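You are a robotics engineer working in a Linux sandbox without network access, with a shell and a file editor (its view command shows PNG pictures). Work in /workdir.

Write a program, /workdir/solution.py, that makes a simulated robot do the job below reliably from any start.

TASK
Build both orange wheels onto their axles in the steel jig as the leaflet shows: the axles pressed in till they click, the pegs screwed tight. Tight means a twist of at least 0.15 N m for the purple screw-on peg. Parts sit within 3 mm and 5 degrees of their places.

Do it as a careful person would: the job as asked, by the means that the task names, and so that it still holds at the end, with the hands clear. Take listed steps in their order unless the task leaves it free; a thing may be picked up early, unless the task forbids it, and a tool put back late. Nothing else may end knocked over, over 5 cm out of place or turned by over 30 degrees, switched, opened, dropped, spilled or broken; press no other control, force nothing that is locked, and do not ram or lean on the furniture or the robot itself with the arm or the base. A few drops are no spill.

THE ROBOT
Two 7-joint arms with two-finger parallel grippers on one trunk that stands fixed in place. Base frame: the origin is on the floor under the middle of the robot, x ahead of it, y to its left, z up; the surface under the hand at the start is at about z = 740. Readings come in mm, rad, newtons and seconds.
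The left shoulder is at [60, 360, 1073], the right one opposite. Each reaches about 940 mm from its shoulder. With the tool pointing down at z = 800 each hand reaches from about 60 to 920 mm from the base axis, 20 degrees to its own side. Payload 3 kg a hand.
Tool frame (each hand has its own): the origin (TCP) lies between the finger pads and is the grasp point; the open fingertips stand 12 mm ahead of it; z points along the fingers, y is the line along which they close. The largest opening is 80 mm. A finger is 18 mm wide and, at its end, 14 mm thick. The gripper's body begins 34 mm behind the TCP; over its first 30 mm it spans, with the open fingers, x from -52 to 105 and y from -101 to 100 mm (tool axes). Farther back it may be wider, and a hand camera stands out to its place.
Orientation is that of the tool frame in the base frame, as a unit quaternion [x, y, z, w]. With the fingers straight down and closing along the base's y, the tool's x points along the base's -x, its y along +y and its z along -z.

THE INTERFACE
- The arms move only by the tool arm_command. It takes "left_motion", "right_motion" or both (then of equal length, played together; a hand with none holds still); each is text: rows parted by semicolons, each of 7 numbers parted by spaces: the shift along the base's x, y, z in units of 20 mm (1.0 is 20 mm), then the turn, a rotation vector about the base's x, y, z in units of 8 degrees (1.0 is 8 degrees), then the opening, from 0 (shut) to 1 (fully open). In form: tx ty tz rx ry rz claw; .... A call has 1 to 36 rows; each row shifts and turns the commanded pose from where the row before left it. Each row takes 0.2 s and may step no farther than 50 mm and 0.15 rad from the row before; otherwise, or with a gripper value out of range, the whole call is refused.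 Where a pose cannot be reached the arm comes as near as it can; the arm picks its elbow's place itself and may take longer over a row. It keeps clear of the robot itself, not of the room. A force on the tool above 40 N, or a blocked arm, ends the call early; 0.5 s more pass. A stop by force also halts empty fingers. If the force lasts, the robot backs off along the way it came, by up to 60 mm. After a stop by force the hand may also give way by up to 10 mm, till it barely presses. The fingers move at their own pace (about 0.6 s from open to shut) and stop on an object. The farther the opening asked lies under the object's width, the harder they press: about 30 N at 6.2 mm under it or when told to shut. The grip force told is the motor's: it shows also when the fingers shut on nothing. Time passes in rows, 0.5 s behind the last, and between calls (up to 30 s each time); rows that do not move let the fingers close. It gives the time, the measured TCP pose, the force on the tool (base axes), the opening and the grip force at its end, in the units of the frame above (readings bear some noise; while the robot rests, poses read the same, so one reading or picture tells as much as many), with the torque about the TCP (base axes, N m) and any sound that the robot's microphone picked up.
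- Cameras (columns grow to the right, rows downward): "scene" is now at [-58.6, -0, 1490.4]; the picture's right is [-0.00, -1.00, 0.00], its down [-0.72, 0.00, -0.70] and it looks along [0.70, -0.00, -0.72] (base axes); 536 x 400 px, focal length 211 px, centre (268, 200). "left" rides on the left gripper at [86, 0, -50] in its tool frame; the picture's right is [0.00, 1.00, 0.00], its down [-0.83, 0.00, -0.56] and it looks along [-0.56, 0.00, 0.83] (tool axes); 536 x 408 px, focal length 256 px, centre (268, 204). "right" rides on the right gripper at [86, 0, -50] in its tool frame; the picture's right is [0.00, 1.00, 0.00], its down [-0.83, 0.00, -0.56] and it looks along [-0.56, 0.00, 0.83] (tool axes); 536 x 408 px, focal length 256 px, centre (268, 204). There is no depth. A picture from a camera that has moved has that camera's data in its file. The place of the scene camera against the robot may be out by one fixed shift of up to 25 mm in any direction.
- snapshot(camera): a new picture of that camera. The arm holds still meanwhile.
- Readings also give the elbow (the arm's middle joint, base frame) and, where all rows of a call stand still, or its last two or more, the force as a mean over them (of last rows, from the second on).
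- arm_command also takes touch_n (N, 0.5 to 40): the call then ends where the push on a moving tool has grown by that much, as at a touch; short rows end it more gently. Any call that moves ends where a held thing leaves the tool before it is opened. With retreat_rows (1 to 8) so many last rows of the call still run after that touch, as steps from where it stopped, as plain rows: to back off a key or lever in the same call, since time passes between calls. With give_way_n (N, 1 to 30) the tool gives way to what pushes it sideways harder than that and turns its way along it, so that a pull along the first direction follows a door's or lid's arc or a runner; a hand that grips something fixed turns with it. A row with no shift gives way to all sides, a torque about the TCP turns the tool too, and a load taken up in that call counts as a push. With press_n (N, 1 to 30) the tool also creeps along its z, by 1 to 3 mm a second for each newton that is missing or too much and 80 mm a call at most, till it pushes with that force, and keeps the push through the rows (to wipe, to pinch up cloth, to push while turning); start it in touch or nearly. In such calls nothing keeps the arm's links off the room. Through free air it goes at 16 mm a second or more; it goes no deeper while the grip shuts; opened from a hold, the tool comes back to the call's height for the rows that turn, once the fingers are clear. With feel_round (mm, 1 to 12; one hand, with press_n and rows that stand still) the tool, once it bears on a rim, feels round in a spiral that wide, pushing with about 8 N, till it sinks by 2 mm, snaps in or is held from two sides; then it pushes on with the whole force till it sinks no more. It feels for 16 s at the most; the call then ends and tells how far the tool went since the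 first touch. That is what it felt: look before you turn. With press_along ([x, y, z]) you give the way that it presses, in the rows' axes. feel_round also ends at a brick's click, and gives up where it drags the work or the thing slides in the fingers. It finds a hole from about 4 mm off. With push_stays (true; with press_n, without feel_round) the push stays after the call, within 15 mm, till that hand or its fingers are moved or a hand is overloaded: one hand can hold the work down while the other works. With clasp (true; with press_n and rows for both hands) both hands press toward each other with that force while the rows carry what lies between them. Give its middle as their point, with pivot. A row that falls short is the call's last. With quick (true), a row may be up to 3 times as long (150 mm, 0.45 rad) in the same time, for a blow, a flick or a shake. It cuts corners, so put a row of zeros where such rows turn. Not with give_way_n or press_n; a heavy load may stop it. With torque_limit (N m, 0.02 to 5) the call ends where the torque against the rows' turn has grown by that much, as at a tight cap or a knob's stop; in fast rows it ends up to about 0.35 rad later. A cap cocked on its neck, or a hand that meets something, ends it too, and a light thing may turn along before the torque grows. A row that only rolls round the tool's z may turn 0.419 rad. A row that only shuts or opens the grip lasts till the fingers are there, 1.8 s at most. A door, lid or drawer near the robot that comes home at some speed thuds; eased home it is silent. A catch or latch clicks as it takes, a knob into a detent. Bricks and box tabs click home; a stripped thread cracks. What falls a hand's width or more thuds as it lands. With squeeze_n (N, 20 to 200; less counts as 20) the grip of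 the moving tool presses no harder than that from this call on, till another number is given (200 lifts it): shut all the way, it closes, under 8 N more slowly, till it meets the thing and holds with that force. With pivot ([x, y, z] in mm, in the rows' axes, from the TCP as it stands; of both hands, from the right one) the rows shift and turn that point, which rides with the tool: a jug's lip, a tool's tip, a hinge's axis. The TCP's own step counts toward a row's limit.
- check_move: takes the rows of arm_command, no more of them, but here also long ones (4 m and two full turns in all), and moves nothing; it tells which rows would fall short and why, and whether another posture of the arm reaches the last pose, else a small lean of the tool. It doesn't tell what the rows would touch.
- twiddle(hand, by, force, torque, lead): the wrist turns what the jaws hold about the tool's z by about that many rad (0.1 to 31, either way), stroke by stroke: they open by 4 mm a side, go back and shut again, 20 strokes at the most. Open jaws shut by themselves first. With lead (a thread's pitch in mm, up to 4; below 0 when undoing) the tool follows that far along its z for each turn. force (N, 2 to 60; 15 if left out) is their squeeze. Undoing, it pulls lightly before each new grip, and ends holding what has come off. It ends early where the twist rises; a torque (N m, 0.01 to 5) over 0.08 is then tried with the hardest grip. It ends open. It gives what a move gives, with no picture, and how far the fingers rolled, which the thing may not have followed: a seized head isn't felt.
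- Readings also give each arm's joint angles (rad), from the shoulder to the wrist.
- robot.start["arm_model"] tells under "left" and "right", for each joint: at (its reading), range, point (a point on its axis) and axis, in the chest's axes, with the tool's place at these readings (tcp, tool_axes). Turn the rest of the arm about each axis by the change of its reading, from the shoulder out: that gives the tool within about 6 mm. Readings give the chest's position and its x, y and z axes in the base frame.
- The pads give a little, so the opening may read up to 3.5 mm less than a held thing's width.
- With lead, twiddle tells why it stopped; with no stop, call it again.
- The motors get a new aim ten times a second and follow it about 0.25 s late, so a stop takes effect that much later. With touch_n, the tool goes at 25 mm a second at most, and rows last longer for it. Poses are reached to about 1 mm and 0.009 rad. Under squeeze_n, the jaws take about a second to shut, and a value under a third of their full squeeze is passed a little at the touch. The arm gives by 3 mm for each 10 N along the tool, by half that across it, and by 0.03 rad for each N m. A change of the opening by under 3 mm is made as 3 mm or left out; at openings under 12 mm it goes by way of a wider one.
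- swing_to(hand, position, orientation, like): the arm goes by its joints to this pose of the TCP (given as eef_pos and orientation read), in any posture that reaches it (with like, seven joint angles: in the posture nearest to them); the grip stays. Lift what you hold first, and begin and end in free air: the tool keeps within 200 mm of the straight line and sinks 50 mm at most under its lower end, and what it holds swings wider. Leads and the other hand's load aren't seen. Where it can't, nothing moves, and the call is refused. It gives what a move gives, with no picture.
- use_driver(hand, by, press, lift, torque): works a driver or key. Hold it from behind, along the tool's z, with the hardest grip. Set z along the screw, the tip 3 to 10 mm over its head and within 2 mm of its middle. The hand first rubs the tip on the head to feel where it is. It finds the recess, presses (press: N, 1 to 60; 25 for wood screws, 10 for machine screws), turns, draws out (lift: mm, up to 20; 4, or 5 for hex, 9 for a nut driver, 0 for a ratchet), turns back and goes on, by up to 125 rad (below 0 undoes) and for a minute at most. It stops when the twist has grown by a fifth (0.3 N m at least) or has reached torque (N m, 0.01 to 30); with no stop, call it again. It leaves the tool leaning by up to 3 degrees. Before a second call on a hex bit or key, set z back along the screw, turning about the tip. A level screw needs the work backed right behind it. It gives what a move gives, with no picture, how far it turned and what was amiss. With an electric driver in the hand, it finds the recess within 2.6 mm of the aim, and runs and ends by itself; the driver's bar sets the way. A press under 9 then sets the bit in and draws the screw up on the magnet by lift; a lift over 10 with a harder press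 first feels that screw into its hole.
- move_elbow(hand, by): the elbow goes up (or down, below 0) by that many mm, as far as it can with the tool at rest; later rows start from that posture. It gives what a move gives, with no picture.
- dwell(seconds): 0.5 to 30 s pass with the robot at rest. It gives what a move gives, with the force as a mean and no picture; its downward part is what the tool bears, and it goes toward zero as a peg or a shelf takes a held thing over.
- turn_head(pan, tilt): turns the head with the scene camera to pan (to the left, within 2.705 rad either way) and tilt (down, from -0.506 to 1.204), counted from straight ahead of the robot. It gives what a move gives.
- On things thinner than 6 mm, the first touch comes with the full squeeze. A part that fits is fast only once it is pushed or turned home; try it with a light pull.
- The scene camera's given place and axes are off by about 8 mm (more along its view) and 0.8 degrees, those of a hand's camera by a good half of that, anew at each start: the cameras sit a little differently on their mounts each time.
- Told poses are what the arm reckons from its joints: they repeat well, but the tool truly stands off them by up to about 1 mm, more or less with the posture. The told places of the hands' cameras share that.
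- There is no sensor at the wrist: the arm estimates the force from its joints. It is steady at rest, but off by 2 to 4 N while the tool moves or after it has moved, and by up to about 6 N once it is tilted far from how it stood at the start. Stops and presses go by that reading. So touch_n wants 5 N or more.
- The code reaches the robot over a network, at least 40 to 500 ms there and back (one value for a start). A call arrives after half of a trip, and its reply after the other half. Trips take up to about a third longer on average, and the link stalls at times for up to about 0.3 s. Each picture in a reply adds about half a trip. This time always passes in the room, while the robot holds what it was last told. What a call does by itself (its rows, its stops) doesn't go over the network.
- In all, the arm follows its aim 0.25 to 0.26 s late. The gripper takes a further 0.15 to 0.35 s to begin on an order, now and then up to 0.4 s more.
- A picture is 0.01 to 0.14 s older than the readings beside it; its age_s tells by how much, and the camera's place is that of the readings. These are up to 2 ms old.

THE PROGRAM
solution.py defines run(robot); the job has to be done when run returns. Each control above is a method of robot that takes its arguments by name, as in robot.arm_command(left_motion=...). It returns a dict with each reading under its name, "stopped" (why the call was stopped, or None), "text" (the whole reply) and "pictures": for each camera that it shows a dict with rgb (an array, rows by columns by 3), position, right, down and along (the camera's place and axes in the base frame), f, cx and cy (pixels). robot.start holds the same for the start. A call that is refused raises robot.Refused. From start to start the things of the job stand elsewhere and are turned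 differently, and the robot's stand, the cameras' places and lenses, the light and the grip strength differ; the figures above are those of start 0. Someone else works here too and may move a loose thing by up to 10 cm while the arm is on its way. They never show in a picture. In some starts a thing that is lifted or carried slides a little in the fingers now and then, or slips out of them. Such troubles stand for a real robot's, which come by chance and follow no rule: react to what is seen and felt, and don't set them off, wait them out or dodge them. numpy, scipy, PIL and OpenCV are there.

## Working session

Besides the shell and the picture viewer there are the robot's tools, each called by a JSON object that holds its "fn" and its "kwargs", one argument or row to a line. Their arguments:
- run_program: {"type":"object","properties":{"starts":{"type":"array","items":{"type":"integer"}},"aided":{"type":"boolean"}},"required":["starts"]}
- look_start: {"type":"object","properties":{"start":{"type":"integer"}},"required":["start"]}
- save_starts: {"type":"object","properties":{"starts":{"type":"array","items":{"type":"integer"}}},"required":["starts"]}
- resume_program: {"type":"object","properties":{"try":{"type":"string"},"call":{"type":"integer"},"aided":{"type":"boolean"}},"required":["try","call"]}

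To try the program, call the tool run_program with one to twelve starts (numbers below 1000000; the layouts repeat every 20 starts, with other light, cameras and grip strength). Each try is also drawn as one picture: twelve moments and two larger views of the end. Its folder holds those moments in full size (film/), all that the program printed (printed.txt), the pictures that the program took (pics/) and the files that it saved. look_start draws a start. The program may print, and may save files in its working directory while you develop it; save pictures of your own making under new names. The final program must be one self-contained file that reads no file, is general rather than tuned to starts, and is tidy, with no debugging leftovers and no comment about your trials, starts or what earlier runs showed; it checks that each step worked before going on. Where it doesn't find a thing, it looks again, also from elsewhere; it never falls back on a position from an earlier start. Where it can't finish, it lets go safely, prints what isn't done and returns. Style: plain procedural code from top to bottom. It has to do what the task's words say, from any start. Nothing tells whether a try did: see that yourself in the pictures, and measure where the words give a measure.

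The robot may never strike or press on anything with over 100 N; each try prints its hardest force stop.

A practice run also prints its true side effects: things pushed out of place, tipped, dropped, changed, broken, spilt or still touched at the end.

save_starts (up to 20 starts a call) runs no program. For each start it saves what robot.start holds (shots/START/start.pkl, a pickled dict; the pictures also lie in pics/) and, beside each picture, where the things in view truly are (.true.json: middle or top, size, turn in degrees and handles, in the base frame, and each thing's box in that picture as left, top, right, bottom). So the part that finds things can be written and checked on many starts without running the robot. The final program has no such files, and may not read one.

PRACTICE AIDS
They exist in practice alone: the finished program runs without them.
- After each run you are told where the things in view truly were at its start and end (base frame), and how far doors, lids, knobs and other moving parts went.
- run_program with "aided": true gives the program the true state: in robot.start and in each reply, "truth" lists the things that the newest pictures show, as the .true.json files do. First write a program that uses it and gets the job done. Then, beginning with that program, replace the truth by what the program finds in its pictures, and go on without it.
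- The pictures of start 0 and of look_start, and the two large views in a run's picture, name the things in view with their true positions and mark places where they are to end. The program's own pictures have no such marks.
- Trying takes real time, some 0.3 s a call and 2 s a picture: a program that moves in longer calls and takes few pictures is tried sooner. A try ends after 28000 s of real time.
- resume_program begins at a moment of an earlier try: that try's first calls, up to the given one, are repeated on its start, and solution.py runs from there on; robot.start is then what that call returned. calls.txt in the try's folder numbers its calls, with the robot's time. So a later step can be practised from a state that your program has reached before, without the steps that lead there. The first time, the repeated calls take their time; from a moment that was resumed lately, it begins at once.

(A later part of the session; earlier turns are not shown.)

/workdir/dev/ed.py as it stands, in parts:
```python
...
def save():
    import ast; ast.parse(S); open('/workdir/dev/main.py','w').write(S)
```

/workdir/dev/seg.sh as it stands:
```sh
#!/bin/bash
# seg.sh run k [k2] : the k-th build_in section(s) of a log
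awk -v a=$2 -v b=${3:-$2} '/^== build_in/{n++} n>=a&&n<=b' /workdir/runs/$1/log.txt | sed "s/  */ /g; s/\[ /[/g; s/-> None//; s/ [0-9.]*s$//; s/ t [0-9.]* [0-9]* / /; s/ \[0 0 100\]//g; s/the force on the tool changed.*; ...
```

{"fn": "run_program", "kwargs": {
  "starts": [45,46,23,32,33,35,37,59,41,42,43,44],
  "aided": true
}}

```text
start 45: the program ran to its end; ended at 833 s after 299 calls; force stops 0; side effects: none; picture: runs/011_start45/film.png
truly, at the start (base frame, mm): short gold spacer middle [746.0, 281.0, 764.0], turned -90.0 degrees; blue wheel bearing middle [671.0, 281.0, 763.0], turned -90.0 degrees; short gold spacer middle [746.0, -109.0, 764.0], turned -90.0 degrees; blue wheel bearing middle [671.0, 351.0, 763.0], turned -90.0 degrees; silver core tube middle [671.0, 421.0, 765.0], turned -90.0 degrees; orange scooter wheel middle [846.0, 366.0, 774.0], turned -90.0 degrees; long red spacer middle [746.0, 351.0, 767.0], turned -90.0 degrees; blue wheel bearing middle [671.0, -109.0, 763.0], turned -90.0 degrees; long red spacer middle [746.0, -179.0, 767.0], turned -90.0 degrees; blue wheel bearing middle [671.0, -179.0, 763.0], turned -90.0 degrees; silver core tube middle [671.0, -249.0, 765.0], turned -90.0 degrees; orange scooter wheel middle [846.0, -194.0, 774.0], turned -90.0 degrees; silver short axle middle [851.0, -74.0, 782.0], turned -90.0 degrees; purple screw-on peg middle [842.0, 505.0, 757.0], turned 176.0 degrees; black long axle middle [851.0, 246.0, 788.0], turned -90.0 degrees; purple screw-on peg middle [746.0, -249.0, 775.0], turned -90.0 degrees
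truly, at the end (base frame, mm): orange scooter wheel middle [716.0, 157.0, 804.0], turned -89.0 degrees; long red spacer middle [716.0, 17.0, 829.0], turned -90.0 degrees; blue wheel bearing middle [716.0, 17.0, 818.0], turned -92.0 degrees; orange scooter wheel middle [716.0, 17.0, 810.0], turned -92.0 degrees; purple screw-on peg middle [716.0, 156.0, 848.0], turned 110.0 degrees; black long axle middle [716.0, 16.0, 811.0], turned -89.0 degrees; purple screw-on peg middle [716.0, 16.0, 860.0], turned -126.0 degrees; teal t-shirt middle [876.0, -437.0, 775.0], its own corners (two of the hem, then the upper outer ends) [[881.0, -357.0, 742.0], [899.0, -433.0, 741.0], [778.0, -454.0, 741.0], [949.0, -377.0, 743.0]], the middle of its top edge [824.0, -530.0, 742.0], 17% lying open; steel wheel jig middle [716.0, 86.0, 767.0], turned -90.0 degrees; wheel board middle [766.0, 86.0, 754.0], turned -90.0 degrees
Both wheels are built, the axles have clicked in and the pegs are tight.

start 46: the program ran to its end; ended at 817 s after 283 calls; force stops 0; side effects: none; picture: runs/011_start46/film.png
truly, at the start (base frame, mm): short gold spacer middle [596.0, 281.0, 764.0], turned -90.0 degrees; blue wheel bearing middle [521.0, 281.0, 763.0], turned -90.0 degrees; short gold spacer middle [596.0, -109.0, 764.0], turned -90.0 degrees; blue wheel bearing middle [521.0, 351.0, 763.0], turned -90.0 degrees; silver core tube middle [521.0, 421.0, 765.0], turned -90.0 degrees; orange scooter wheel middle [696.0, 366.0, 774.0], turned -90.0 degrees; long red spacer middle [596.0, 351.0, 767.0], turned -90.0 degrees; blue wheel bearing middle [521.0, -109.0, 763.0], turned -90.0 degrees; long red spacer middle [596.0, -179.0, 767.0], turned -90.0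 degrees; blue wheel bearing middle [521.0, -179.0, 763.0], turned -90.0 degrees; silver core tube middle [521.0, -249.0, 765.0], turned -90.0 degrees; orange scooter wheel middle [696.0, -194.0, 774.0], turned -90.0 degrees; silver short axle middle [701.0, -74.0, 782.0], turned -90.0 degrees; purple screw-on peg middle [658.0, 196.0, 775.0], turned -83.0 degrees; black long axle middle [701.0, 246.0, 788.0], turned -90.0 degrees; purple screw-on peg middle [641.0, -338.0, 757.0], turned -176.0 degrees
truly, at the end (base frame, mm): orange scooter wheel middle [566.0, 156.0, 804.0], turned -90.0 degrees; long red spacer middle [566.0, 16.0, 829.0], turned -87.0 degrees; blue wheel bearing middle [566.0, 16.0, 818.0], turned -84.0 degrees; orange scooter wheel middle [566.0, 16.0, 810.0], turned -90.0 degrees; purple screw-on peg middle [566.0, 156.0, 848.0], turned -112.0 degrees; black long axle middle [566.0, 16.0, 811.0], turned -88.0 degrees; purple screw-on peg middle [566.0, 16.0, 860.0], turned 169.0 degrees; teal t-shirt middle [725.0, -438.0, 773.0], its own corners (two of the hem, then the upper outer ends) [[731.0, -357.0, 742.0], [749.0, -433.0, 741.0], [628.0, -454.0, 741.0], [799.0, -377.0, 743.0]], the middle of its top edge [674.0, -530.0, 742.0], 17% lying open; steel wheel jig middle [566.0, 86.0, 767.0], turned -90.0 degrees; wheel board middle [616.0, 86.0, 754.0], turned -90.0 degrees
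Both wheels are built, the axles have clicked in and the pegs are tight.

start 23: the program ran to its end; ended at 762 s after 265 calls; force stops 0; side effects: none; picture: runs/011_start23/film.png
truly, at the start (base frame, mm): short gold spacer middle [646.0, 231.0, 764.0], turned -90.0 degrees; blue wheel bearing middle [571.0, 231.0, 763.0], turned -90.0 degrees; short gold spacer middle [646.0, -159.0, 764.0], turned -90.0 degrees; blue wheel bearing middle [571.0, 301.0, 763.0], turned -90.0 degrees; silver core tube middle [571.0, 371.0, 765.0], turned -90.0 degrees; orange scooter wheel middle [746.0, 316.0, 774.0], turned -90.0 degrees; long red spacer middle [646.0, 301.0, 767.0], turned -90.0 degrees; blue wheel bearing middle [571.0, -159.0, 763.0], turned -90.0 degrees; long red spacer middle [646.0, -229.0, 767.0], turned -90.0 degrees; blue wheel bearing middle [571.0, -229.0, 763.0], turned -90.0 degrees; silver core tube middle [571.0, -299.0, 765.0], turned -90.0 degrees; orange scooter wheel middle [746.0, -244.0, 774.0], turned -90.0 degrees; silver short axle middle [751.0, -124.0, 782.0], turned -90.0 degrees; purple screw-on peg middle [707.0, 135.0, 775.0], turned 33.0 degrees; black long axle middle [751.0, 196.0, 788.0], turned -90.0 degrees; purple screw-on peg middle [646.0, -299.0, 775.0], turned -90.0 degrees
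truly, at the end (base frame, mm): orange scooter wheel middle [617.0, 106.0, 804.0], turned -91.0 degrees; long red spacer middle [616.0, -34.0, 829.0], turned -90.0 degrees; blue wheel bearing middle [616.0, -34.0, 818.0], turned -92.0 degrees; orange scooter wheel middle [616.0, -34.0, 810.0], turned -90.0 degrees; purple screw-on peg middle [616.0, 106.0, 848.0], turned -4.0 degrees; black long axle middle [616.0, -34.0, 811.0], turned -90.0 degrees; purple screw-on peg middle [616.0, -34.0, 860.0], turned -128.0 degrees; teal t-shirt middle [776.0, -488.0, 775.0], its own corners (two of the hem, then the upper outer ends) [[781.0, -407.0, 742.0], [799.0, -483.0, 741.0], [678.0, -504.0, 741.0], [849.0, -427.0, 743.0]], the middle of its top edge [724.0, -580.0, 742.0], 17% lying open; steel wheel jig middle [616.0, 36.0, 767.0], turned -90.0 degrees; wheel board middle [666.0, 36.0, 754.0], turned -90.0 degrees
Both wheels are built, the axles have clicked in and the pegs are tight.

start 32: the program ran to its end; ended at 815 s after 287 calls; force stops 0; side effects: none; picture: runs/011_start32/film.png
truly, at the start (base frame, mm): short gold spacer middle [746.0, 231.0, 764.0], turned -90.0 degrees; blue wheel bearing middle [671.0, 231.0, 763.0], turned -90.0 degrees; short gold spacer middle [746.0, -159.0, 764.0], turned -90.0 degrees; blue wheel bearing middle [671.0, 301.0, 763.0], turned -90.0 degrees; silver core tube middle [671.0, 371.0, 765.0], turned -90.0 degrees; orange scooter wheel middle [846.0, 316.0, 774.0], turned -90.0 degrees; long red spacer middle [746.0, 301.0, 767.0], turned -90.0 degrees; blue wheel bearing middle [671.0, -159.0, 763.0], turned -90.0 degrees; long red spacer middle [746.0, -229.0, 767.0], turned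 -90.0 degrees; blue wheel bearing middle [671.0, -229.0, 763.0], turned -90.0 degrees; silver core tube middle [671.0, -299.0, 765.0], turned -90.0 degrees; orange scooter wheel middle [846.0, -244.0, 774.0], turned -90.0 degrees; silver short axle middle [851.0, -124.0, 782.0], turned -90.0 degrees; purple screw-on peg middle [574.0, 364.0, 757.0], turned 89.0 degrees; black long axle middle [851.0, 196.0, 788.0], turned -90.0 degrees; purple screw-on peg middle [734.0, -332.0, 775.0], turned -97.0 degrees
truly, at the end (base frame, mm): orange scooter wheel middle [716.0, 106.0, 804.0], turned -90.0 degrees; long red spacer middle [716.0, -34.0, 829.0], turned -90.0 degrees; blue wheel bearing middle [716.0, -34.0, 818.0], turned -90.0 degrees; orange scooter wheel middle [717.0, -34.0, 810.0], turned -90.0 degrees; purple screw-on peg middle [716.0, 106.0, 848.0], turned -4.0 degrees; black long axle middle [716.0, -34.0, 811.0], turned -89.0 degrees; purple screw-on peg middle [716.0, -34.0, 860.0], turned -131.0 degrees; teal t-shirt middle [876.0, -487.0, 775.0], its own corners (two of the hem, then the upper outer ends) [[881.0, -407.0, 742.0], [899.0, -483.0, 741.0], [778.0, -504.0, 741.0], [949.0, -427.0, 743.0]], the middle of its top edge [824.0, -580.0, 742.0], 17% lying open; steel wheel jig middle [716.0, 36.0, 767.0], turned -90.0 degrees; wheel board middle [766.0, 36.0, 754.0], turned -90.0 degrees
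Both wheels are built, the axles have clicked in and the pegs are tight.

start 33: the program ran to its end; ended at 864 s after 325 calls; force stops 0; side effects: none; picture: runs/011_start33/film.png
truly, at the start (base frame, mm): short gold spacer middle [646.0, 231.0, 764.0], turned -90.0 degrees; blue wheel bearing middle [571.0, 231.0, 763.0], turned -90.0 degrees; short gold spacer middle [646.0, -159.0, 764.0], turned -90.0 degrees; blue wheel bearing middle [571.0, 301.0, 763.0], turned -90.0 degrees; silver core tube middle [571.0, 371.0, 765.0], turned -90.0 degrees; orange scooter wheel middle [746.0, 316.0, 774.0], turned -90.0 degrees; long red spacer middle [646.0, 301.0, 767.0], turned -90.0 degrees; blue wheel bearing middle [571.0, -159.0, 763.0], turned -90.0 degrees; long red spacer middle [646.0, -229.0, 767.0], turned -90.0 degrees; blue wheel bearing middle [571.0, -229.0, 763.0], turned -90.0 degrees; silver core tube middle [571.0, -299.0, 765.0], turned -90.0 degrees; orange scooter wheel middle [746.0, -244.0, 774.0], turned -90.0 degrees; silver short axle middle [751.0, -124.0, 782.0], turned -90.0 degrees; purple screw-on peg middle [469.0, 406.0, 757.0], turned -95.0 degrees; black long axle middle [751.0, 196.0, 788.0], turned -90.0 degrees; purple screw-on peg middle [646.0, -299.0, 775.0], turned -90.0 degrees
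truly, at the end (base frame, mm): orange scooter wheel middle [616.0, 106.0, 804.0], turned -91.0 degrees; long red spacer middle [616.0, -34.0, 829.0], turned -76.0 degrees; blue wheel bearing middle [616.0, -34.0, 819.0], turned -94.0 degrees; orange scooter wheel middle [616.0, -34.0, 810.0], turned -90.0 degrees; purple screw-on peg middle [616.0, 106.0, 848.0], turned 64.0 degrees; black long axle middle [616.0, -34.0, 811.0], turned -86.0 degrees; purple screw-on peg middle [616.0, -34.0, 860.0], turned -133.0 degrees; teal t-shirt middle [776.0, -488.0, 775.0], its own corners (two of the hem, then the upper outer ends) [[781.0, -407.0, 742.0], [799.0, -483.0, 741.0], [678.0, -504.0, 741.0], [849.0, -427.0, 743.0]], the middle of its top edge [724.0, -580.0, 742.0], 17% lying open; steel wheel jig middle [616.0, 36.0, 767.0], turned -90.0 degrees; wheel board middle [666.0, 36.0, 754.0], turned -90.0 degrees
The red spacer for the black axle: it slipped out of the fingers.
The peg for the black axle: it slipped out of the fingers.
Both wheels are built, the axles have clicked in and the pegs are tight.

start 35: the program ran to its end; ended at 839 s after 296 calls; force stops 0; side effects: none; picture: runs/011_start35/film.png
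truly, at the start (base frame, mm): short gold spacer middle [596.0, 281.0, 764.0], turned -90.0 degrees; blue wheel bearing middle [521.0, 281.0, 763.0], turned -90.0 degrees; short gold spacer middle [596.0, -109.0, 764.0], turned -90.0 degrees; blue wheel bearing middle [521.0, 351.0, 763.0], turned -90.0 degrees; silver core tube middle [521.0, 421.0, 765.0], turned -90.0 degrees; orange scooter wheel middle [696.0, 366.0, 774.0], turned -90.0 degrees; long red spacer middle [596.0, 351.0, 767.0], turned -90.0 degrees; blue wheel bearing middle [521.0, -109.0, 763.0], turned -90.0 degrees; long red spacer middle [596.0, -179.0, 767.0], turned -90.0 degrees; blue wheel bearing middle [521.0, -179.0, 763.0], turned -90.0 degrees; silver core tube middle [521.0, -249.0, 765.0], turned -90.0 degrees; orange scooter wheel middle [696.0, -194.0, 774.0], turned -90.0 degrees; silver short axle middle [701.0, -74.0, 782.0], turned -90.0 degrees; purple screw-on peg middle [658.0, 203.0, 775.0], turned -143.0 degrees; black long axle middle [701.0, 246.0, 788.0], turned -90.0 degrees; purple screw-on peg middle [424.0, -7.0, 757.0], turned 92.0 degrees
truly, at the end (base frame, mm): orange scooter wheel middle [566.0, 157.0, 804.0], turned -90.0 degrees; long red spacer middle [566.0, 16.0, 829.0], turned -89.0 degrees; blue wheel bearing middle [566.0, 16.0, 818.0], turned -89.0 degrees; orange scooter wheel middle [566.0, 16.0, 810.0], turned -90.0 degrees; purple screw-on peg middle [566.0, 156.0, 848.0], turned -177.0 degrees; black long axle middle [566.0, 16.0, 811.0], turned -83.0 degrees; purple screw-on peg middle [566.0, 16.0, 860.0], turned 110.0 degrees; teal t-shirt middle [726.0, -438.0, 775.0], its own corners (two of the hem, then the upper outer ends)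 [[731.0, -357.0, 742.0], [749.0, -433.0, 741.0], [628.0, -454.0, 741.0], [799.0, -377.0, 743.0]], the middle of its top edge [674.0, -530.0, 742.0], 17% lying open; steel wheel jig middle [566.0, 86.0, 767.0], turned -90.0 degrees; wheel board middle [616.0, 86.0, 754.0], turned -90.0 degrees
The red spacer for the black axle: it slipped out of the fingers.
Both wheels are built, the axles have clicked in and the pegs are tight.

start 37: the program ran to its end; ended at 946 s after 322 calls; force stops 0; side effects: none; picture: runs/011_start37/film.png
truly, at the start (base frame, mm): short gold spacer middle [696.0, 131.0, 764.0], turned -90.0 degrees; blue wheel bearing middle [621.0, 131.0, 763.0], turned -90.0 degrees; short gold spacer middle [696.0, -259.0, 764.0], turned -90.0 degrees; blue wheel bearing middle [621.0, 201.0, 763.0], turned -90.0 degrees; silver core tube middle [621.0, 271.0, 765.0], turned -90.0 degrees; orange scooter wheel middle [796.0, 216.0, 774.0], turned -90.0 degrees; long red spacer middle [696.0, 201.0, 767.0], turned -90.0 degrees; blue wheel bearing middle [621.0, -259.0, 763.0], turned -90.0 degrees; long red spacer middle [696.0, -329.0, 767.0], turned -90.0 degrees; blue wheel bearing middle [621.0, -329.0, 763.0], turned -90.0 degrees; silver core tube middle [621.0, -399.0, 765.0], turned -90.0 degrees; orange scooter wheel middle [796.0, -344.0, 774.0], turned -90.0 degrees; silver short axle middle [801.0, -224.0, 782.0], turned -90.0 degrees; purple screw-on peg middle [615.0, 363.0, 757.0], turned 5.0 degrees; black long axle middle [801.0, 96.0, 788.0], turned -90.0 degrees; purple screw-on peg middle [719.0, -443.0, 775.0], turned -94.0 degrees
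truly, at the end (base frame, mm): orange scooter wheel middle [666.0, 6.0, 804.0], turned -90.0 degrees; long red spacer middle [666.0, -134.0, 829.0], turned -90.0 degrees; blue wheel bearing middle [666.0, -134.0, 818.0], turned -90.0 degrees; orange scooter wheel middle [666.0, -133.0, 810.0], turned -94.0 degrees; purple screw-on peg middle [666.0, 6.0, 848.0], turned -46.0 degrees; black long axle middle [666.0, -134.0, 811.0], turned -94.0 degrees; purple screw-on peg middle [666.0, -134.0, 860.0], turned -129.0 degrees; teal t-shirt middle [826.0, -588.0, 775.0], its own corners (two of the hem, then the upper outer ends) [[831.0, -507.0, 742.0], [849.0, -583.0, 741.0], [728.0, -604.0, 741.0], [899.0, -527.0, 743.0]], the middle of its top edge [774.0, -680.0, 742.0], 17% lying open; steel wheel jig middle [666.0, -64.0, 767.0], turned -90.0 degrees; wheel board middle [716.0, -64.0, 754.0], turned -90.0 degrees
The peg for the silver axle: the arm does not get there.
The peg for the silver axle: something is in the way of the hand.
The peg for the silver axle: it slipped out of the fingers.
Both wheels are built, the axles have clicked in and the pegs are tight.

start 59: the program ran to its end; ended at 835 s after 296 calls; force stops 0; side effects: none; picture: runs/011_start59/film.png
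truly, at the start (base frame, mm): short gold spacer middle [596.0, 131.0, 764.0], turned -90.0 degrees; blue wheel bearing middle [521.0, 131.0, 763.0], turned -90.0 degrees; short gold spacer middle [596.0, -259.0, 764.0], turned -90.0 degrees; blue wheel bearing middle [521.0, 201.0, 763.0], turned -90.0 degrees; silver core tube middle [521.0, 271.0, 765.0], turned -90.0 degrees; orange scooter wheel middle [696.0, 216.0, 774.0], turned -90.0 degrees; long red spacer middle [596.0, 201.0, 767.0], turned -90.0 degrees; blue wheel bearing middle [521.0, -259.0, 763.0], turned -90.0 degrees; long red spacer middle [596.0, -329.0, 767.0], turned -90.0 degrees; blue wheel bearing middle [521.0, -329.0, 763.0], turned -90.0 degrees; silver core tube middle [521.0, -399.0, 765.0], turned -90.0 degrees; orange scooter wheel middle [696.0, -344.0, 774.0], turned -90.0 degrees; silver short axle middle [701.0, -224.0, 782.0], turned -90.0 degrees; purple screw-on peg middle [628.0, 355.0, 757.0], turned 177.0 degrees; black long axle middle [701.0, 96.0, 788.0], turned -90.0 degrees; purple screw-on peg middle [581.0, -441.0, 775.0], turned 93.0 degrees
truly, at the end (base frame, mm): orange scooter wheel middle [566.0, 6.0, 804.0], turned -90.0 degrees; long red spacer middle [566.0, -134.0, 829.0], turned -89.0 degrees; blue wheel bearing middle [566.0, -134.0, 818.0], turned -89.0 degrees; orange scooter wheel middle [566.0, -133.0, 810.0], turned -89.0 degrees; purple screw-on peg middle [566.0, 6.0, 848.0], turned 127.0 degrees; black long axle middle [566.0, -134.0, 811.0], turned -92.0 degrees; purple screw-on peg middle [566.0, -134.0, 860.0], turned 77.0 degrees; teal t-shirt middle [726.0, -588.0, 775.0], its own corners (two of the hem, then the upper outer ends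) [[731.0, -507.0, 742.0], [749.0, -583.0, 741.0], [628.0, -604.0, 741.0], [799.0, -527.0, 743.0]], the middle of its top edge [674.0, -680.0, 742.0], 17% lying open; steel wheel jig middle [566.0, -64.0, 767.0], turned -90.0 degrees; wheel board middle [616.0, -64.0, 754.0], turned -90.0 degrees
The peg for the silver axle: something is in the way of the hand.
The peg for the silver axle: something is in the way of the hand.
Both wheels are built, the axles have clicked in and the pegs are tight.

start 41: the program ran to its end; ended at 795 s after 269 calls; force stops 0; side effects: none; picture: runs/011_start41/film.png
truly, at the start (base frame, mm): short gold spacer middle [646.0, 231.0, 764.0], turned -90.0 degrees; blue wheel bearing middle [571.0, 231.0, 763.0], turned -90.0 degrees; short gold spacer middle [646.0, -159.0, 764.0], turned -90.0 degrees; blue wheel bearing middle [571.0, 301.0, 763.0], turned -90.0 degrees; silver core tube middle [571.0, 371.0, 765.0], turned -90.0 degrees; orange scooter wheel middle [746.0, 316.0, 774.0], turned -90.0 degrees; long red spacer middle [646.0, 301.0, 767.0], turned -90.0 degrees; blue wheel bearing middle [571.0, -159.0, 763.0], turned -90.0 degrees; long red spacer middle [646.0, -229.0, 767.0], turned -90.0 degrees; blue wheel bearing middle [571.0, -229.0, 763.0], turned -90.0 degrees; silver core tube middle [571.0, -299.0, 765.0], turned -90.0 degrees; orange scooter wheel middle [746.0, -244.0, 774.0], turned -90.0 degrees; silver short axle middle [751.0, -124.0, 782.0], turned -90.0 degrees; purple screw-on peg middle [588.0, 409.0, 775.0], turned -175.0 degrees; black long axle middle [751.0, 196.0, 788.0], turned -90.0 degrees; purple screw-on peg middle [634.0, -342.0, 775.0], turned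 150.0 degrees
truly, at the end (base frame, mm): orange scooter wheel middle [616.0, 105.0, 804.0], turned -93.0 degrees; long red spacer middle [616.0, -34.0, 829.0], turned -91.0 degrees; blue wheel bearing middle [616.0, -34.0, 818.0], turned -97.0 degrees; long red spacer middle [616.0, -34.0, 791.0], turned -90.0 degrees; orange scooter wheel middle [616.0, -35.0, 810.0], turned -90.0 degrees; purple screw-on peg middle [616.0, 106.0, 848.0], turned 137.0 degrees; black long axle middle [616.0, -34.0, 811.0], turned -89.0 degrees; purple screw-on peg middle [616.0, -34.0, 860.0], turned 144.0 degrees; teal t-shirt middle [776.0, -488.0, 775.0], its own corners (two of the hem, then the upper outer ends) [[781.0, -407.0, 742.0], [799.0, -483.0, 741.0], [678.0, -504.0, 741.0], [849.0, -427.0, 743.0]], the middle of its top edge [724.0, -580.0, 742.0], 17% lying open; steel wheel jig middle [616.0, 36.0, 767.0], turned -90.0 degrees; wheel board middle [666.0, 36.0, 754.0], turned -90.0 degrees
Both wheels are built, the axles have clicked in and the pegs are tight.

start 42: the program ran to its end; ended at 871 s after 299 calls; force stops 0; side effects: none; picture: runs/011_start42/film.png
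truly, at the start (base frame, mm): short gold spacer middle [646.0, 231.0, 764.0], turned -90.0 degrees; blue wheel bearing middle [571.0, 231.0, 763.0], turned -90.0 degrees; short gold spacer middle [646.0, -159.0, 764.0], turned -90.0 degrees; blue wheel bearing middle [571.0, 301.0, 763.0], turned -90.0 degrees; silver core tube middle [571.0, 371.0, 765.0], turned -90.0 degrees; orange scooter wheel middle [746.0, 316.0, 774.0], turned -90.0 degrees; long red spacer middle [646.0, 301.0, 767.0], turned -90.0 degrees; blue wheel bearing middle [571.0, -159.0, 763.0], turned -90.0 degrees; long red spacer middle [646.0, -229.0, 767.0], turned -90.0 degrees; blue wheel bearing middle [571.0, -229.0, 763.0], turned -90.0 degrees; silver core tube middle [571.0, -299.0, 765.0], turned -90.0 degrees; orange scooter wheel middle [746.0, -244.0, 774.0], turned -90.0 degrees; silver short axle middle [751.0, -124.0, 782.0], turned -90.0 degrees; purple screw-on peg middle [525.0, 340.0, 775.0], turned -80.0 degrees; black long axle middle [751.0, 196.0, 788.0], turned -90.0 degrees; purple screw-on peg middle [646.0, -299.0, 775.0], turned -90.0 degrees
truly, at the end (base frame, mm): orange scooter wheel middle [615.0, 106.0, 804.0], turned -90.0 degrees; long red spacer middle [616.0, -34.0, 829.0], turned -92.0 degrees; blue wheel bearing middle [616.0, -34.0, 818.0], turned -93.0 degrees; orange scooter wheel middle [616.0, -34.0, 810.0], turned -95.0 degrees; purple screw-on peg middle [616.0, 106.0, 848.0], turned -110.0 degrees; black long axle middle [616.0, -34.0, 811.0], turned -89.0 degrees; purple screw-on peg middle [616.0, -34.0, 860.0], turned -127.0 degrees; teal t-shirt middle [776.0, -488.0, 775.0], its own corners (two of the hem, then the upper outer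 ends) [[781.0, -407.0, 742.0], [799.0, -483.0, 741.0], [678.0, -504.0, 741.0], [849.0, -427.0, 743.0]], the middle of its top edge [724.0, -580.0, 742.0], 17% lying open; steel wheel jig middle [616.0, 36.0, 767.0], turned -90.0 degrees; wheel board middle [666.0, 36.0, 754.0], turned -90.0 degrees
The gold spacer for the silver axle: it slipped out of the fingers.
Both wheels are built, the axles have clicked in and the pegs are tight.

start 43: the program ran to its end; ended at 838 s after 291 calls; force stops 0; side effects: none; picture: runs/011_start43/film.png
truly, at the start (base frame, mm): short gold spacer middle [646.0, 231.0, 764.0], turned -90.0 degrees; blue wheel bearing middle [571.0, 231.0, 763.0], turned -90.0 degrees; short gold spacer middle [646.0, -159.0, 764.0], turned -90.0 degrees; blue wheel bearing middle [571.0, 301.0, 763.0], turned -90.0 degrees; silver core tube middle [571.0, 371.0, 765.0], turned -90.0 degrees; orange scooter wheel middle [746.0, 316.0, 774.0], turned -90.0 degrees; long red spacer middle [646.0, 301.0, 767.0], turned -90.0 degrees; blue wheel bearing middle [571.0, -159.0, 763.0], turned -90.0 degrees; long red spacer middle [646.0, -229.0, 767.0], turned -90.0 degrees; blue wheel bearing middle [571.0, -229.0, 763.0], turned -90.0 degrees; silver core tube middle [571.0, -299.0, 765.0], turned -90.0 degrees; orange scooter wheel middle [746.0, -244.0, 774.0], turned -90.0 degrees; silver short axle middle [751.0, -124.0, 782.0], turned -90.0 degrees; purple screw-on peg middle [707.0, 135.0, 775.0], turned 33.0 degrees; black long axle middle [751.0, 196.0, 788.0], turned -90.0 degrees; purple screw-on peg middle [646.0, -299.0, 775.0], turned -90.0 degrees
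truly, at the end (base frame, mm): orange scooter wheel middle [617.0, 106.0, 804.0], turned -91.0 degrees; long red spacer middle [616.0, -34.0, 829.0], turned 48.0 degrees; blue wheel bearing middle [616.0, -34.0, 818.0], turned -100.0 degrees; orange scooter wheel middle [616.0, -34.0, 810.0], turned -90.0 degrees; purple screw-on peg middle [616.0, 106.0, 848.0], turned -13.0 degrees; black long axle middle [616.0, -34.0, 811.0], turned -89.0 degrees; purple screw-on peg middle [616.0, -34.0, 860.0], turned -127.0 degrees; teal t-shirt middle [776.0, -488.0, 775.0], its own corners (two of the hem, then the upper outer ends) [[781.0, -407.0, 742.0], [799.0, -483.0, 741.0], [678.0, -504.0, 741.0], [849.0, -427.0, 743.0]], the middle of its top edge [724.0, -580.0, 742.0], 17% lying open; steel wheel jig middle [616.0, 36.0, 767.0], turned -90.0 degrees; wheel board middle [666.0, 36.0, 754.0], turned -90.0 degrees
The red spacer for the black axle: it slipped out of the fingers.
Both wheels are built, the axles have clicked in and the pegs are tight.

start 44: the program ran to its end; ended at 763 s after 261 calls; force stops 0; side effects: none; picture: runs/011_start44/film.png
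truly, at the start (base frame, mm): short gold spacer middle [596.0, 181.0, 764.0], turned -90.0 degrees; blue wheel bearing middle [521.0, 181.0, 763.0], turned -90.0 degrees; short gold spacer middle [596.0, -209.0, 764.0], turned -90.0 degrees; blue wheel bearing middle [521.0, 251.0, 763.0], turned -90.0 degrees; silver core tube middle [521.0, 321.0, 765.0], turned -90.0 degrees; orange scooter wheel middle [696.0, 266.0, 774.0], turned -90.0 degrees; long red spacer middle [596.0, 251.0, 767.0], turned -90.0 degrees; blue wheel bearing middle [521.0, -209.0, 763.0], turned -90.0 degrees; long red spacer middle [596.0, -279.0, 767.0], turned -90.0 degrees; blue wheel bearing middle [521.0, -279.0, 763.0], turned -90.0 degrees; silver core tube middle [521.0, -349.0, 765.0], turned -90.0 degrees; orange scooter wheel middle [696.0, -294.0, 774.0], turned -90.0 degrees; silver short axle middle [701.0, -174.0, 782.0], turned -90.0 degrees; purple screw-on peg middle [693.0, 92.0, 775.0], turned 50.0 degrees; black long axle middle [701.0, 146.0, 788.0], turned -90.0 degrees; purple screw-on peg middle [635.0, -392.0, 775.0], turned -74.0 degrees
truly, at the end (base frame, mm): orange scooter wheel middle [566.0, 55.0, 804.0], turned -90.0 degrees; long red spacer middle [566.0, -84.0, 829.0], turned -90.0 degrees; blue wheel bearing middle [566.0, -84.0, 819.0], turned -91.0 degrees; orange scooter wheel middle [566.0, -84.0, 810.0], turned -90.0 degrees; purple screw-on peg middle [566.0, 56.0, 848.0], turned 11.0 degrees; black long axle middle [566.0, -84.0, 811.0], turned -91.0 degrees; purple screw-on peg middle [566.0, -84.0, 860.0], turned -92.0 degrees; teal t-shirt middle [726.0, -538.0, 775.0], its own corners (two of the hem, then the upper outer ends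) [[731.0, -457.0, 742.0], [749.0, -533.0, 741.0], [628.0, -554.0, 741.0], [799.0, -477.0, 743.0]], the middle of its top edge [674.0, -630.0, 742.0], 17% lying open; steel wheel jig middle [566.0, -14.0, 767.0], turned -90.0 degrees; wheel board middle [616.0, -14.0, 754.0], turned -90.0 degrees
Both wheels are built, the axles have clicked in and the pegs are tight.
```

```bash
cd /workdir/dev; W=210 ./seg.sh 011_start37 15 | head -42; echo; W=210 ./seg.sh 011_start59 15 | head -34;  echo; ./seg.sh 011_start45 15 | head -11; echo; ./seg.sh 011_start46 16 | head -12
```

```text
== build_in (<silver [666.1 6.2]> peg 825.07)
 # plan_grip (left <peg [616.1 363.9 757.1] [-8 100 1]> <silver [666.1 6.2]>) -> (0.01 0.42 0)
224 l [615. 374.9 847.4] e [-0.2 -0.9 0.2] F [-0.6, -0.6, 1.2] g 70.6 
226 l [615.1 369.3 848.6] e [-0.1 -6.5 36.4] F [-0.4, 1.6, 0.6] g 47.5 the arm was blocked (forearm on something outside); the comm
227 l [616. 372.5 871.9] e [0.8 -3.3 59.7] F [0.5, -1.1, 1.7] g 47.5 the arm was blocked (forearm on something outside); the comm
PRINT The peg for the silver axle: the arm does not get there.
 # plan_grip (left <peg [616.1 363.9 757.1] [-8 100 1]> <silver [666.1 6.2]>) -> (0.01 0.42 0)
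228 l [614.4 375.1 846.8] e [-0.8 -0.7 -0.4] F [-0.6, 0.2, 0.6] g 70.6 
230 l [617.1 374.5 846.1] e [1.9 -1.3 33.9] F [0.5, 0.5, -0.1] g 47.5 the arm was blocked; the commanded pose is now the measured 
231 l [615.4 376. 812.6] e [0.2 0.2 0.4] F [0.4, -0.1, 0.8] g 47.5 
 # locate ((v55 v56) <peg [616.1 363.9 757.1] [-8 100 1]>) -> 0.73 <peg [615.8 363.4 757.2] [-8 100 0]> 1.24 TRUE [615. 363. 756.5] tilt 90
233 l [614.2 374.8 793.9] e [-0.6 -0.5 -0.5] F [-0.8, -0.7, 0.1] g 47.5 
 # is_still_there (v57 <peg [615.8 363.4 757.2] [-8 100 0]>) -> True
235 l {touch_n: 6} [614.9 373.2 779.5] e [0.1 -2.1 22.3] F [-0.2, -0.4, 1.0] g 47.5 the arm was blocked (forearm on something outside); the comm
PRINT The peg for the silver axle: something is in the way of the hand.
 # plan_grip (left <peg [615.8 363.4 757.2] [-8 100 0]> <silver [666.1 6.2]>) -> (0.01 0.42 0)
236 l [614.7 375.7 847.3] e [-0.1 0.4 0.1] F [-0.6, -0.4, -0.1] g 70.6 
238 l [615. 375.4 812.1] e [0.2 0.1 -0.1] F [-0.7, -0.1, 0.9] g 47.5 
 # locate ((v58 v59) <peg [615.8 363.4 757.2] [-8 100 0]>) -> 0.26 <peg [615.7 363.5 757.3] [-8 100 0]> 1.24 TRUE [615. 363. 756.5] tilt 90
240 l [614. 375.2 794.5] e [-0.8 -0.3 -0.1] F [-0.1, -0.1, 0.5] g 47.5 
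 # is_still_there (v60 <peg [615.7 363.5 757.3] [-8 100 0]>) -> True
242 l {touch_n: 6} [614.8 375.4 757.2] e [0. -0.1 -0.2] F [-0.2, 0.9, 0.9] g 47.5 
243 l [614.9 375.5 757.4] e [0.1 0. 0. ] F [-0.1, 0.9, 0.9] g 34.3 
 # pick_up (left <peg [615.8 363.4 757.2] [-8 100 0]> <silver [666.1 6.2]>)  [-11. -0. 5.] 65.8 deg
== set_down (left)
244 l [438.2 -3.6 801.5] e [0.2 0.2 0.6] F [0.3, 1.5, -1.2] g 34.1 foot [437.9 -5. 766.5] 
245 l {touch_n: 5} [438.4 -4. 776.1] e [0.3 -0.2 1.1] F [-0.8, 1.7, 0.8] g 34.1 foot [438. -5.4 741.1] TOUCH
246 l [438.4 -4. 776.1] e [0. 0. 0.] F [-0.9, 1.6, 0.5] g 59.2 
247 l [428.9 -43. 796.8] e [0.2 -0.1 0.3] F [0.6, 1.1, 0.9] g 59.2 
 # set_down (left) 
 # plan_grip (left <peg [437.9 -4.4 763.1]> <silver [666.1 6.2]>) -> (-0.77 0.00 0)
248 l [437.8 -4.2 862.1] e [-0.1 0.2 0. ] F [-0.8, -0.8, 0.7] g 70.1 
250 l [437.4 -3.8 826.8] e [-0.5 0.6 -0.3] F [0.3, -0.5, 0.3] g 47.0 
 # locate ((v61 v62) <peg [437.9 -4.4 763.1]>) -> 1.42 <peg [438.4 -5.7 763.3]> 1.18 TRUE [438. -5. 763.] tilt 0
252 l [437.7 -5.6 806.2] e [-0.7 0.1 -0.1] F [-0.4, 0.4, 0.4] g 47.0 
 # is_still_there (v63 <peg [438.4 -5.7 763.3]>) -> True
254 l {touch_n: 6} [437.7 -5.6 771.5] e [-0.7 0.1 -0.8] F [-0.5, 0.9, 0.0] g 47.0 
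255 l [437.9 -5.7 771.2] e [-0.5 -0. -1.1] F [-0.4, 1.2, 0.2] g 34.4 
 # pick_up (left <peg [437.9 -4.4 763.1]> <silver [666.1 6.2]>)  [-0.3 0. 7.9] -0.1 deg
256 l [437.6 -5.2 886.2] e [-228.2 -11.6 -5.8] F [0.0, -0.4, 0.0] g 0.0 foot [437.9 -5.4 855.3] the held thing left the tool; the commanded pose is now the 
PRINT The peg for the silver axle: it slipped out of the fingers.
== seek (<peg [437.6 -5.2 886.2]>)

== build_in (<silver [566.3 5.7]> peg 824.25)
 # plan_grip (left <peg [628.5 355.8 756.4] [4 100 0]> <silver [566.3 5.7]>) -> (3.13 0.42 0)
218 l [628.5 368.3 846.8] e [-0.5 0.5 0.3] F [1.8, 0.5, 0.7] g 69.5 
220 l [629.9 362.8 849.8] e [0.9 -5. 38.3] F [0.3, 0.9, -0.4] g 46.5 the arm was blocked (forearm on something outside); the comm
221 l [628.5 367.6 811.6] e [-0.5 -0.2 0.1] F [1.5, 1.6, 0.8] g 46.5 
 # locate ((v55 v56) <peg [628.5 355.8 756.4] [4 100 0]>) -> 1.21 <peg [628.2 354.8 756.5] [5 100 0]> 1.22 TRUE [628. 355. 756.5] tilt 90
223 l [629.4 367.2 809. ] e [0.6 0.4 15.3] F [-0.2, 0.7, -0.4] g 46.5 the arm was blocked; the commanded pose is now the measured 
 # is_still_there (v57 <peg [628.2 354.8 756.5] [5 100 0]>) -> True
225 l {touch_n: 6} [629.5 365.4 799.6] e [0.7 -1.4 43.1] F [0.9, -0.3, -0.8] g 46.5 the arm was blocked; the commanded pose is now the measured 
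PRINT The peg for the silver axle: something is in the way of the hand.
 # plan_grip (left <peg [628.2 354.8 756.5] [5 100 0]> <silver [566.3 5.7]>) -> (3.13 0.42 0)
226 l [629.1 366.7 846.4] e [0.3 -0.1 -0.1] F [0.6, -0.3, 0.4] g 69.5 
228 l [628.8 366.9 811.4] e [0. 0.1 -0.1] F [0.7, -0.3, 1.1] g 46.5 
 # locate ((v58 v59) <peg [628.2 354.8 756.5] [5 100 0]>) -> 0.28 <peg [628.2 354.9 756.7] [5 100 0]> 1.21 TRUE [628. 355. 756.5] tilt 90
230 l [628.3 365.9 795.2] e [-0.5 -1. 1.3] F [0.5, 1.1, 0.2] g 46.5 the arm was blocked; the commanded pose is now the measured 
 # is_still_there (v60 <peg [628.2 354.9 756.7] [5 100 0]>) -> True
232 l {touch_n: 6} [629. 366.2 787. ] e [0.2 -0.7 30.3] F [0.2, 0.3, 0.4] g 46.5 the arm was blocked (forearm on something outside); the comm
PRINT The peg for the silver axle: something is in the way of the hand.
 # plan_grip (left <peg [628.2 354.9 756.7] [5 100 0]> <silver [566.3 5.7]>) -> (3.13 0.42 0)
233 l [629.1 366.6 846.8] e [0.3 -0.3 0.1] F [-0.4, 0.8, -0.2] g 69.5 
235 l [629.3 366.7 811.3] e [0.5 -0.2 -0.4] F [1.0, 1.0, -0.1] g 46.5 
 # locate ((v61 v62) <peg [628.2 354.9 756.7] [5 100 0]>) -> 0.26 <peg [628.2 354.9 756.5] [5 100 0]> 1.21 TRUE [628. 355. 756.5] tilt 90
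237 l [628.5 366.9 793.7] e [-0.4 0.1 -0.1] F [0.2, 1.0, 0.5] g 46.5 
 # is_still_there (v63 <peg [628.2 354.9 756.5] [5 100 0]>) -> True
239 l {touch_n: 6} [628.7 366.6 755.8] e [-0.2 -0.2 -0.7] F [1.2, 0.6, -1.3] g 46.5 
240 l [628.6 366.5 756. ] e [-0.3 -0.3 -0.5] F [1.2, 0.7, -1.2] g 34.4 
 # pick_up (left <peg [628.2 354.9 756.7] [5 100 0]> <silver [566.3 5.7]>)  [-10.9 0. 4.3] 66.1 deg
== set_down (left)
241 l [339.1 5.7 799.5] e [0.1 -0.3 -0.2] F [1.2, -1.7, 0.3] g 34.4 foot [338.3 3.6 764.9] 
242 l {touch_n: 5} [339. 6. 774.8] e [-0.1 0.1 1.2] F [0.3, -0.9, 1.2] g 34.4 foot [338.1 4.1 740.2] TOUCH
243 l [339. 6. 774.8] e [0. 0. 0.] F [0.0, -1.2, 0.8] g 59.5 
244 l [324.4 -31.3 794.7] e [0.4 0. -0.3] F [0.7, -1.4, 0.1] g 59.5 
 # set_down (left) 
 # plan_grip (left <peg [338.6 5. 762.2]> <silver [566.3 5.7]>) -> (-0.91 0.00 0)

== build_in (<silver [714.9 155.9]> peg 824.68)
 # plan_grip (left <peg [843. 505.8 757. ] [5 100 2]> <silver [714.9 155.9]>) -> (3.33 -0.56 0)
222 l [844.5 517.9 846.9] e [0.9 0.2 -0.3] F [1.1, 0.8, 2.4] g 69.6 
224 l [844.7 517.8 812.2] e [1.1 0.1 0. ] F [0.5, -0.1, 2.2] g 47.6 
 # locate ((v55 v56) <peg [843. 505.8 757. ] [5 100 2]>) -> 3.33 <peg [842.4 504. 758.4] [7 100 -3]> 1.10 TRUE [842. 505. 756.5] tilt 90
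226 l [843.7 516.3 795.5] e [0.5 0.4 -0.7] F [0.5, 0.4, 1.6] g 47.6 
 # is_still_there (v57 <peg [842.4 504. 758.4] [7 100 -3]>) -> True
228 l {touch_n: 6} [844. 515.8 757.5] e [0.8 -0.1 -0.6] F [0.7, 0.4, 2.1] g 47.6 
229 l [844. 515.8 757.4] e [0.8 -0.1 -0.7] F [0.8, 0.5, 2.2] g 34.4 
 # pick_up (left <peg [843. 505.8 757. ] [5 100 2]> <silver [714.9 155.9]>)  [-9.6 -0. -7.2] 123.5 deg
== set_down (left)

== build_in (<black [565.9 16.4]> peg 836.38)
245 l [524.6 401.2 921.4] e [0.2 0.8 0. ] F [0.8, -1.0, 0.5] g 47.2 
 # plan_grip (right <peg [641.7 -338.3 756.7] [5 -100 2]> <black [565.9 16.4]>) -> (0.30 0.42 0)
246 r [642.2 -350.2 847.1] e [-0.2 0. 0.1] F [-1.2, -1.7, -0.7] g 70.3 
248 r [641.3 -350.6 811.8] e [-1.1 -0.4 -0.2] F [-0.9, -1.6, -0.3] g 47.5 
 # locate ((v60 v61) <peg [641.7 -338.3 756.7] [5 -100 2]>) -> 1.41 <peg [641.8 -337.4 756.9] [7 -100 0]> 1.23 TRUE [641. -338. 756.5] tilt 90
250 r [642.4 -349.4 794.7] e [-0.2 -0. 0.5] F [-1.0, -1.9, -0.8] g 47.5 
 # is_still_there (v62 <peg [641.8 -337.4 756.9] [7 -100 0]>) -> True
252 r {touch_n: 6} [642.3 -349.5 756.9] e [-0.3 -0.1 -0.1] F [-1.4, -1.1, 0.8] g 47.5 
253 r [642.2 -349.6 757. ] e [-0.4 -0.2 0. ] F [-1.9, -1.1, 0.4] g 34.6 
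 # pick_up (right <peg [641.7 -338.3 756.7] [5 -100 2]> <black [565.9 16.4]>)  [-11.1 -0. 5. ] 65.8 deg
== set_down (right)
```

```bash
cd /workdir/dev; ./seg.sh 011_start45 15 | sed -n 11,42p; echo;  for r in 33 35 37 42 43; do grep -A14 "slipped" ../runs/011_start$r/log.txt | grep "PRINT\|# seek\|# locate\|find_loose\|plan_grip\|height_on" | sed "s/  */ /g; s/\[ /[/g; s/-> None//; s/ [0-9.]*s$//; s/(<[^>]*>)//; s/ <[^>]*>) -> / -> /" | cut -c1-170; done
```

```text
== set_down (left)
230 l [490.3 160.2 792.7] e [1.8 -0.4 -0.6] F [1.0, 0.6, 3.1] g 34.4 foot [492.4 127.7 780. ] 
231 l {touch_n: 5} [490.2 161.3 769.6] e [1.5 0.7 2.4] F [-0.1, 0.8, 4.0] g 34.4 foot [492.3 128.8 757. ] TOUCH
232 l [490.3 160.4 769.7] e [0.1 -0.9 0.1] F [-0.1, 0.5, 3.6] g 59.4 
233 l [492.5 123.3 794.6] e [-0.2 -0.8 -0.3] F [0.9, 2.3, 3.8] g 59.4 
 # set_down (left) 
== seek (<peg [489.3 149.3 762.7]>)
234 l [575.7 319.4 992. ] e [-0.2 0.6 0.3] F [0.3, -0.9, 0.0] g 80.0 
 # find_loose ((v58) <peg [489.3 149.3 762.7]>) -> ([490.8 159.6 757.5] [-0. 1. -0.] 1.25)
 # seek (<peg [489.3 149.3 762.7]>)  <peg [490.8 159.6 757.5] [-4 100 -3]>TRUE [491. 160. 756.5] tilt 90
 # plan_grip (left <peg [490.8 159.6 757.5] [-4 100 -3]> <silver [714.9 155.9]>) -> (-0.44 0.42 0)
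236 l [489.4 172.3 846.7] e [-0.9 0.7 -0.4] F [0.9, -0.2, -0.6] g 70.0 
238 l [489.7 171.7 812. ] e [-0.6 0.1 -0.1] F [1.0, -1.1, 0.1] g 47.0 
 # locate ((v59 v60) <peg [490.8 159.6 757.5] [-4 100 -3]>) -> 0.94 <peg [490.8 159.4 757.3] [-4 100 0]> 1.21 TRUE [491. 160. 756.5] tilt 90
240 l [489.8 171.6 794.8] e [-0.4 0.2 0.2] F [0.4, -2.1, -1.5] g 47.0 
 # is_still_there (v61 <peg [490.8 159.4 757.3] [-4 100 0]>) -> True
242 l {touch_n: 6} [489.6 171.6 757.3] e [-0.6 0.2 -0.1] F [0.1, -1.5, -2.0] g 47.0 
243 l [490.1 171.6 757.2] e [-0.1 0.2 -0.2] F [-0.1, -1.5, -2.0] g 34.2 
 # pick_up (left <peg [490.8 159.6 757.5] [-4 100 -3]> <silver [714.9 155.9]>)  [-11.2 0. 4.8] 65.9 deg
== set_down (left)
244 l [488.9 150.3 800.4] e [-0.3 0.2 -0.3] F [1.4, 1.2, 3.7] g 34.2 foot [489. 148.5 765.2] 
245 l {touch_n: 5} [489. 149.9 776.2] e [-0.2 -0.2 1.6] F [0.8, 0.9, 3.8] g 34.2 foot [489.1 148.1 741. ] TOUCH
246 l [489. 149.9 776.2] e [0. 0. 0.] F [0.5, 0.9, 3.4] g 59.2 
247 l [491.5 110.3 797.1] e [-0.2 0.5 0.6] F [0.7, 1.0, 3.7] g 59.2 
 # set_down (left) 
 # plan_grip (left <peg [489.3 149.3 762.7]> <silver [714.9 155.9]>) -> (-0.46 0.00 0)
248 l [489.2 148.9 860.8] e [-0.1 -0.4 -0.9] F [0.8, -0.4, 0.0] g 70.2 
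250 l [489.5 149.3 826.5] e [0.2 -0. -0.2] F [0.2, -1.1, -0.1] g 47.2 
 # locate ((v62 v63) <peg [489.3 149.3 762.7]>) -> 1.78 <peg [489.2 147.7 763.5]> 1.08 TRUE [489. 148. 763.] tilt 0
252 l [488.5 147.3 806.1] e [-0.7 -0.4 -0.4] F [-0.2, -0.4, 0.3] g 47.2 
 # is_still_there (v64 <peg [489.2 147.7 763.5]>) -> True
254 l {touch_n: 6} [489.3 147.5 772.9] e [0.1 -0.2 0.4] F [1.4, -1.6, 0.2] g 47.2 

PRINT The red spacer for the black axle: it slipped out of the fingers.
 # find_loose ((v53) -> ([648.9 299.1 759.2] [0. 0. 1.] 1.31)
 # seek   <red spacer [648.9 299.1 759.2] [0 0 100]>TRUE [646. 301. 767.5] tilt 0
 # plan_grip (left <red spacer [648.9 299.1 759.2] [0 0 100]> -> (5.66 0.00 0)
 # locate ((v54 v55) -> 8.79 <red spacer [646.1 301.2 767.2] [0 0 100]> 1.31 TRUE [646. 301. 767.5] tilt 0
 # plan_grip (left <red spacer [646.1 301.2 767.2] [0 0 100]> -> (-0.10 0.00 0)
 # locate ((v56 v57) -> 0.61 <red spacer [646.4 301.1 766.7] [0 0 100]> 1.30 TRUE [646. 301. 767.5] tilt 0
PRINT The peg for the black axle: it slipped out of the fingers.
 # find_loose ((v78) -> ([648.8 -303. 770.3] [0. 0. 1.] 1.16)
 # seek   <peg [648.8 -303. 770.3] [0 0 100]>TRUE [647. -300. 775.] tilt 0
 # plan_grip (right <peg [648.8 -303. 770.3] [0 0 100]> -> (0.10 0.00 0)
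 # locate ((v79 v80) -> 5.48 <peg [647.5 -299.8 774.5] [0 0 100]> 1.09 TRUE [647. -300. 775.] tilt 0
PRINT The red spacer for the black axle: it slipped out of the fingers.
 # find_loose ((v21) -> ([598.3 -176.2 759.4] [0. 0. 1.] 1.33)
 # seek   <red spacer [598.3 -176.2 759.4] [0 0 100]>TRUE [595. -179. 767.5] tilt 0
 # plan_grip (right <red spacer [598.3 -176.2 759.4] [0 0 100]> -> (0.59 0.00 0)
 # locate ((v22 v23) -> 9.02 <red spacer [595.9 -178.8 767.7] [0 0 100]> 1.29 TRUE [595. -179. 767.5] tilt 0
 # plan_grip (right <red spacer [595.9 -178.8 767.7] [0 0 100]> -> (0.59 0.00 0)
 # locate ((v24 v25) -> 0.47 <red spacer [595.8 -178.5 767.3] [0 0 100]> 1.30 TRUE [595. -179. 767.5] tilt 0
PRINT The peg for the silver axle: it slipped out of the fingers.
 # find_loose ((v64) -> ([464.7 29.1 757.7] [0.6 0.8 -0. ] 1.29)
 # seek   <peg [464.7 29.1 757.7] [62 79 -2]>TRUE [464. 29. 756.5] tilt 90
 # plan_grip (left <peg [464.7 29.1 757.7] [62 79 -2]> -> (-0.69 0.28 0)
 # locate ((v65 v66) -> 1.33 <peg [464.7 28.3 757.2] [61 79 0]> 1.28 TRUE [464. 29. 756.5] tilt 90
PRINT The gold spacer for the silver axle: it slipped out of the fingers.
 # height_on_axle (left <silver [615.8 105.8]> gold spacer 782.83) 
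 # find_loose ((v19) -> ([632.2 188.9 748.8] [0. 0.7 0.7] 1.17)
 # seek   <gold spacer [632.2 188.9 748.8] [2 74 67]>TRUE [628. 184. 760.5] tilt 45
 # plan_grip (left <gold spacer [632.2 188.9 748.8] [2 74 67]> -> (-0.29 0.00 0)
 # locate ((v20 v21) -> 17.79 <gold spacer [628.9 183.6 761. ] [-13 63 77]> 1.20 TRUE [628. 184. 760.5] tilt 45
 # plan_grip (left <gold spacer [628.9 183.6 761. ] [-13 63 77]> -> (1.27 0.21 0)
 # locate ((v22 v23) -> 6.06 <gold spacer [628.3 184.1 761. ] [4 77 63]> 1.25 TRUE [628. 184. 760.5] tilt 45
PRINT The red spacer for the black axle: it slipped out of the fingers.
 # find_loose ((v51) -> ([642.3 282.4 747.5] [-0.3 -1. 0. ] 1.32)
 # seek   <red spacer [642.3 282.4 747.5] [-31 -95 4]>TRUE [639. 288. 759.5] tilt 90
 # plan_grip (left <red spacer [642.3 282.4 747.5] [-31 -95 4]> -> (-0.13 0.07 0)
 # locate ((v52 v53) -> 14.32 <red spacer [639.4 288.3 758.2] [32 95 5]> 1.20 TRUE [639. 288. 759.5] tilt 90
 # plan_grip (left <red spacer [639.4 288.3 758.2] [32 95 5]> -> (3.02 0.35 0)
 # locate ((v54 v55) -> 3.58 <red spacer [639. 286.2 759.3] [-29 -96 0]> 1.06 TRUE [639. 288. 759.5] tilt 90
```

```bash
cd /workdir; ls runs/011_start37/film; python - <<'E'
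from PIL import Image
import glob
a=[Image.open(f).convert('RGB') for f in ('shots/17/pics/000_scene.png','shots/17/pics/000_left.png')]
M=Image.new('RGB',(1072,408)); M.paste(a[0],(0,0)); M.paste(a[1].rotate(180),(536,0)); M.save('pics/a1.png')
E
```

```text
00_0s.png
01_24s.png
02_78s.png
03_104s.png
04_144s.png
05_184s.png
06_247s.png
07_310s.png
08_386s.png
09_480s.png
10_693s.png
11_946s.png
```

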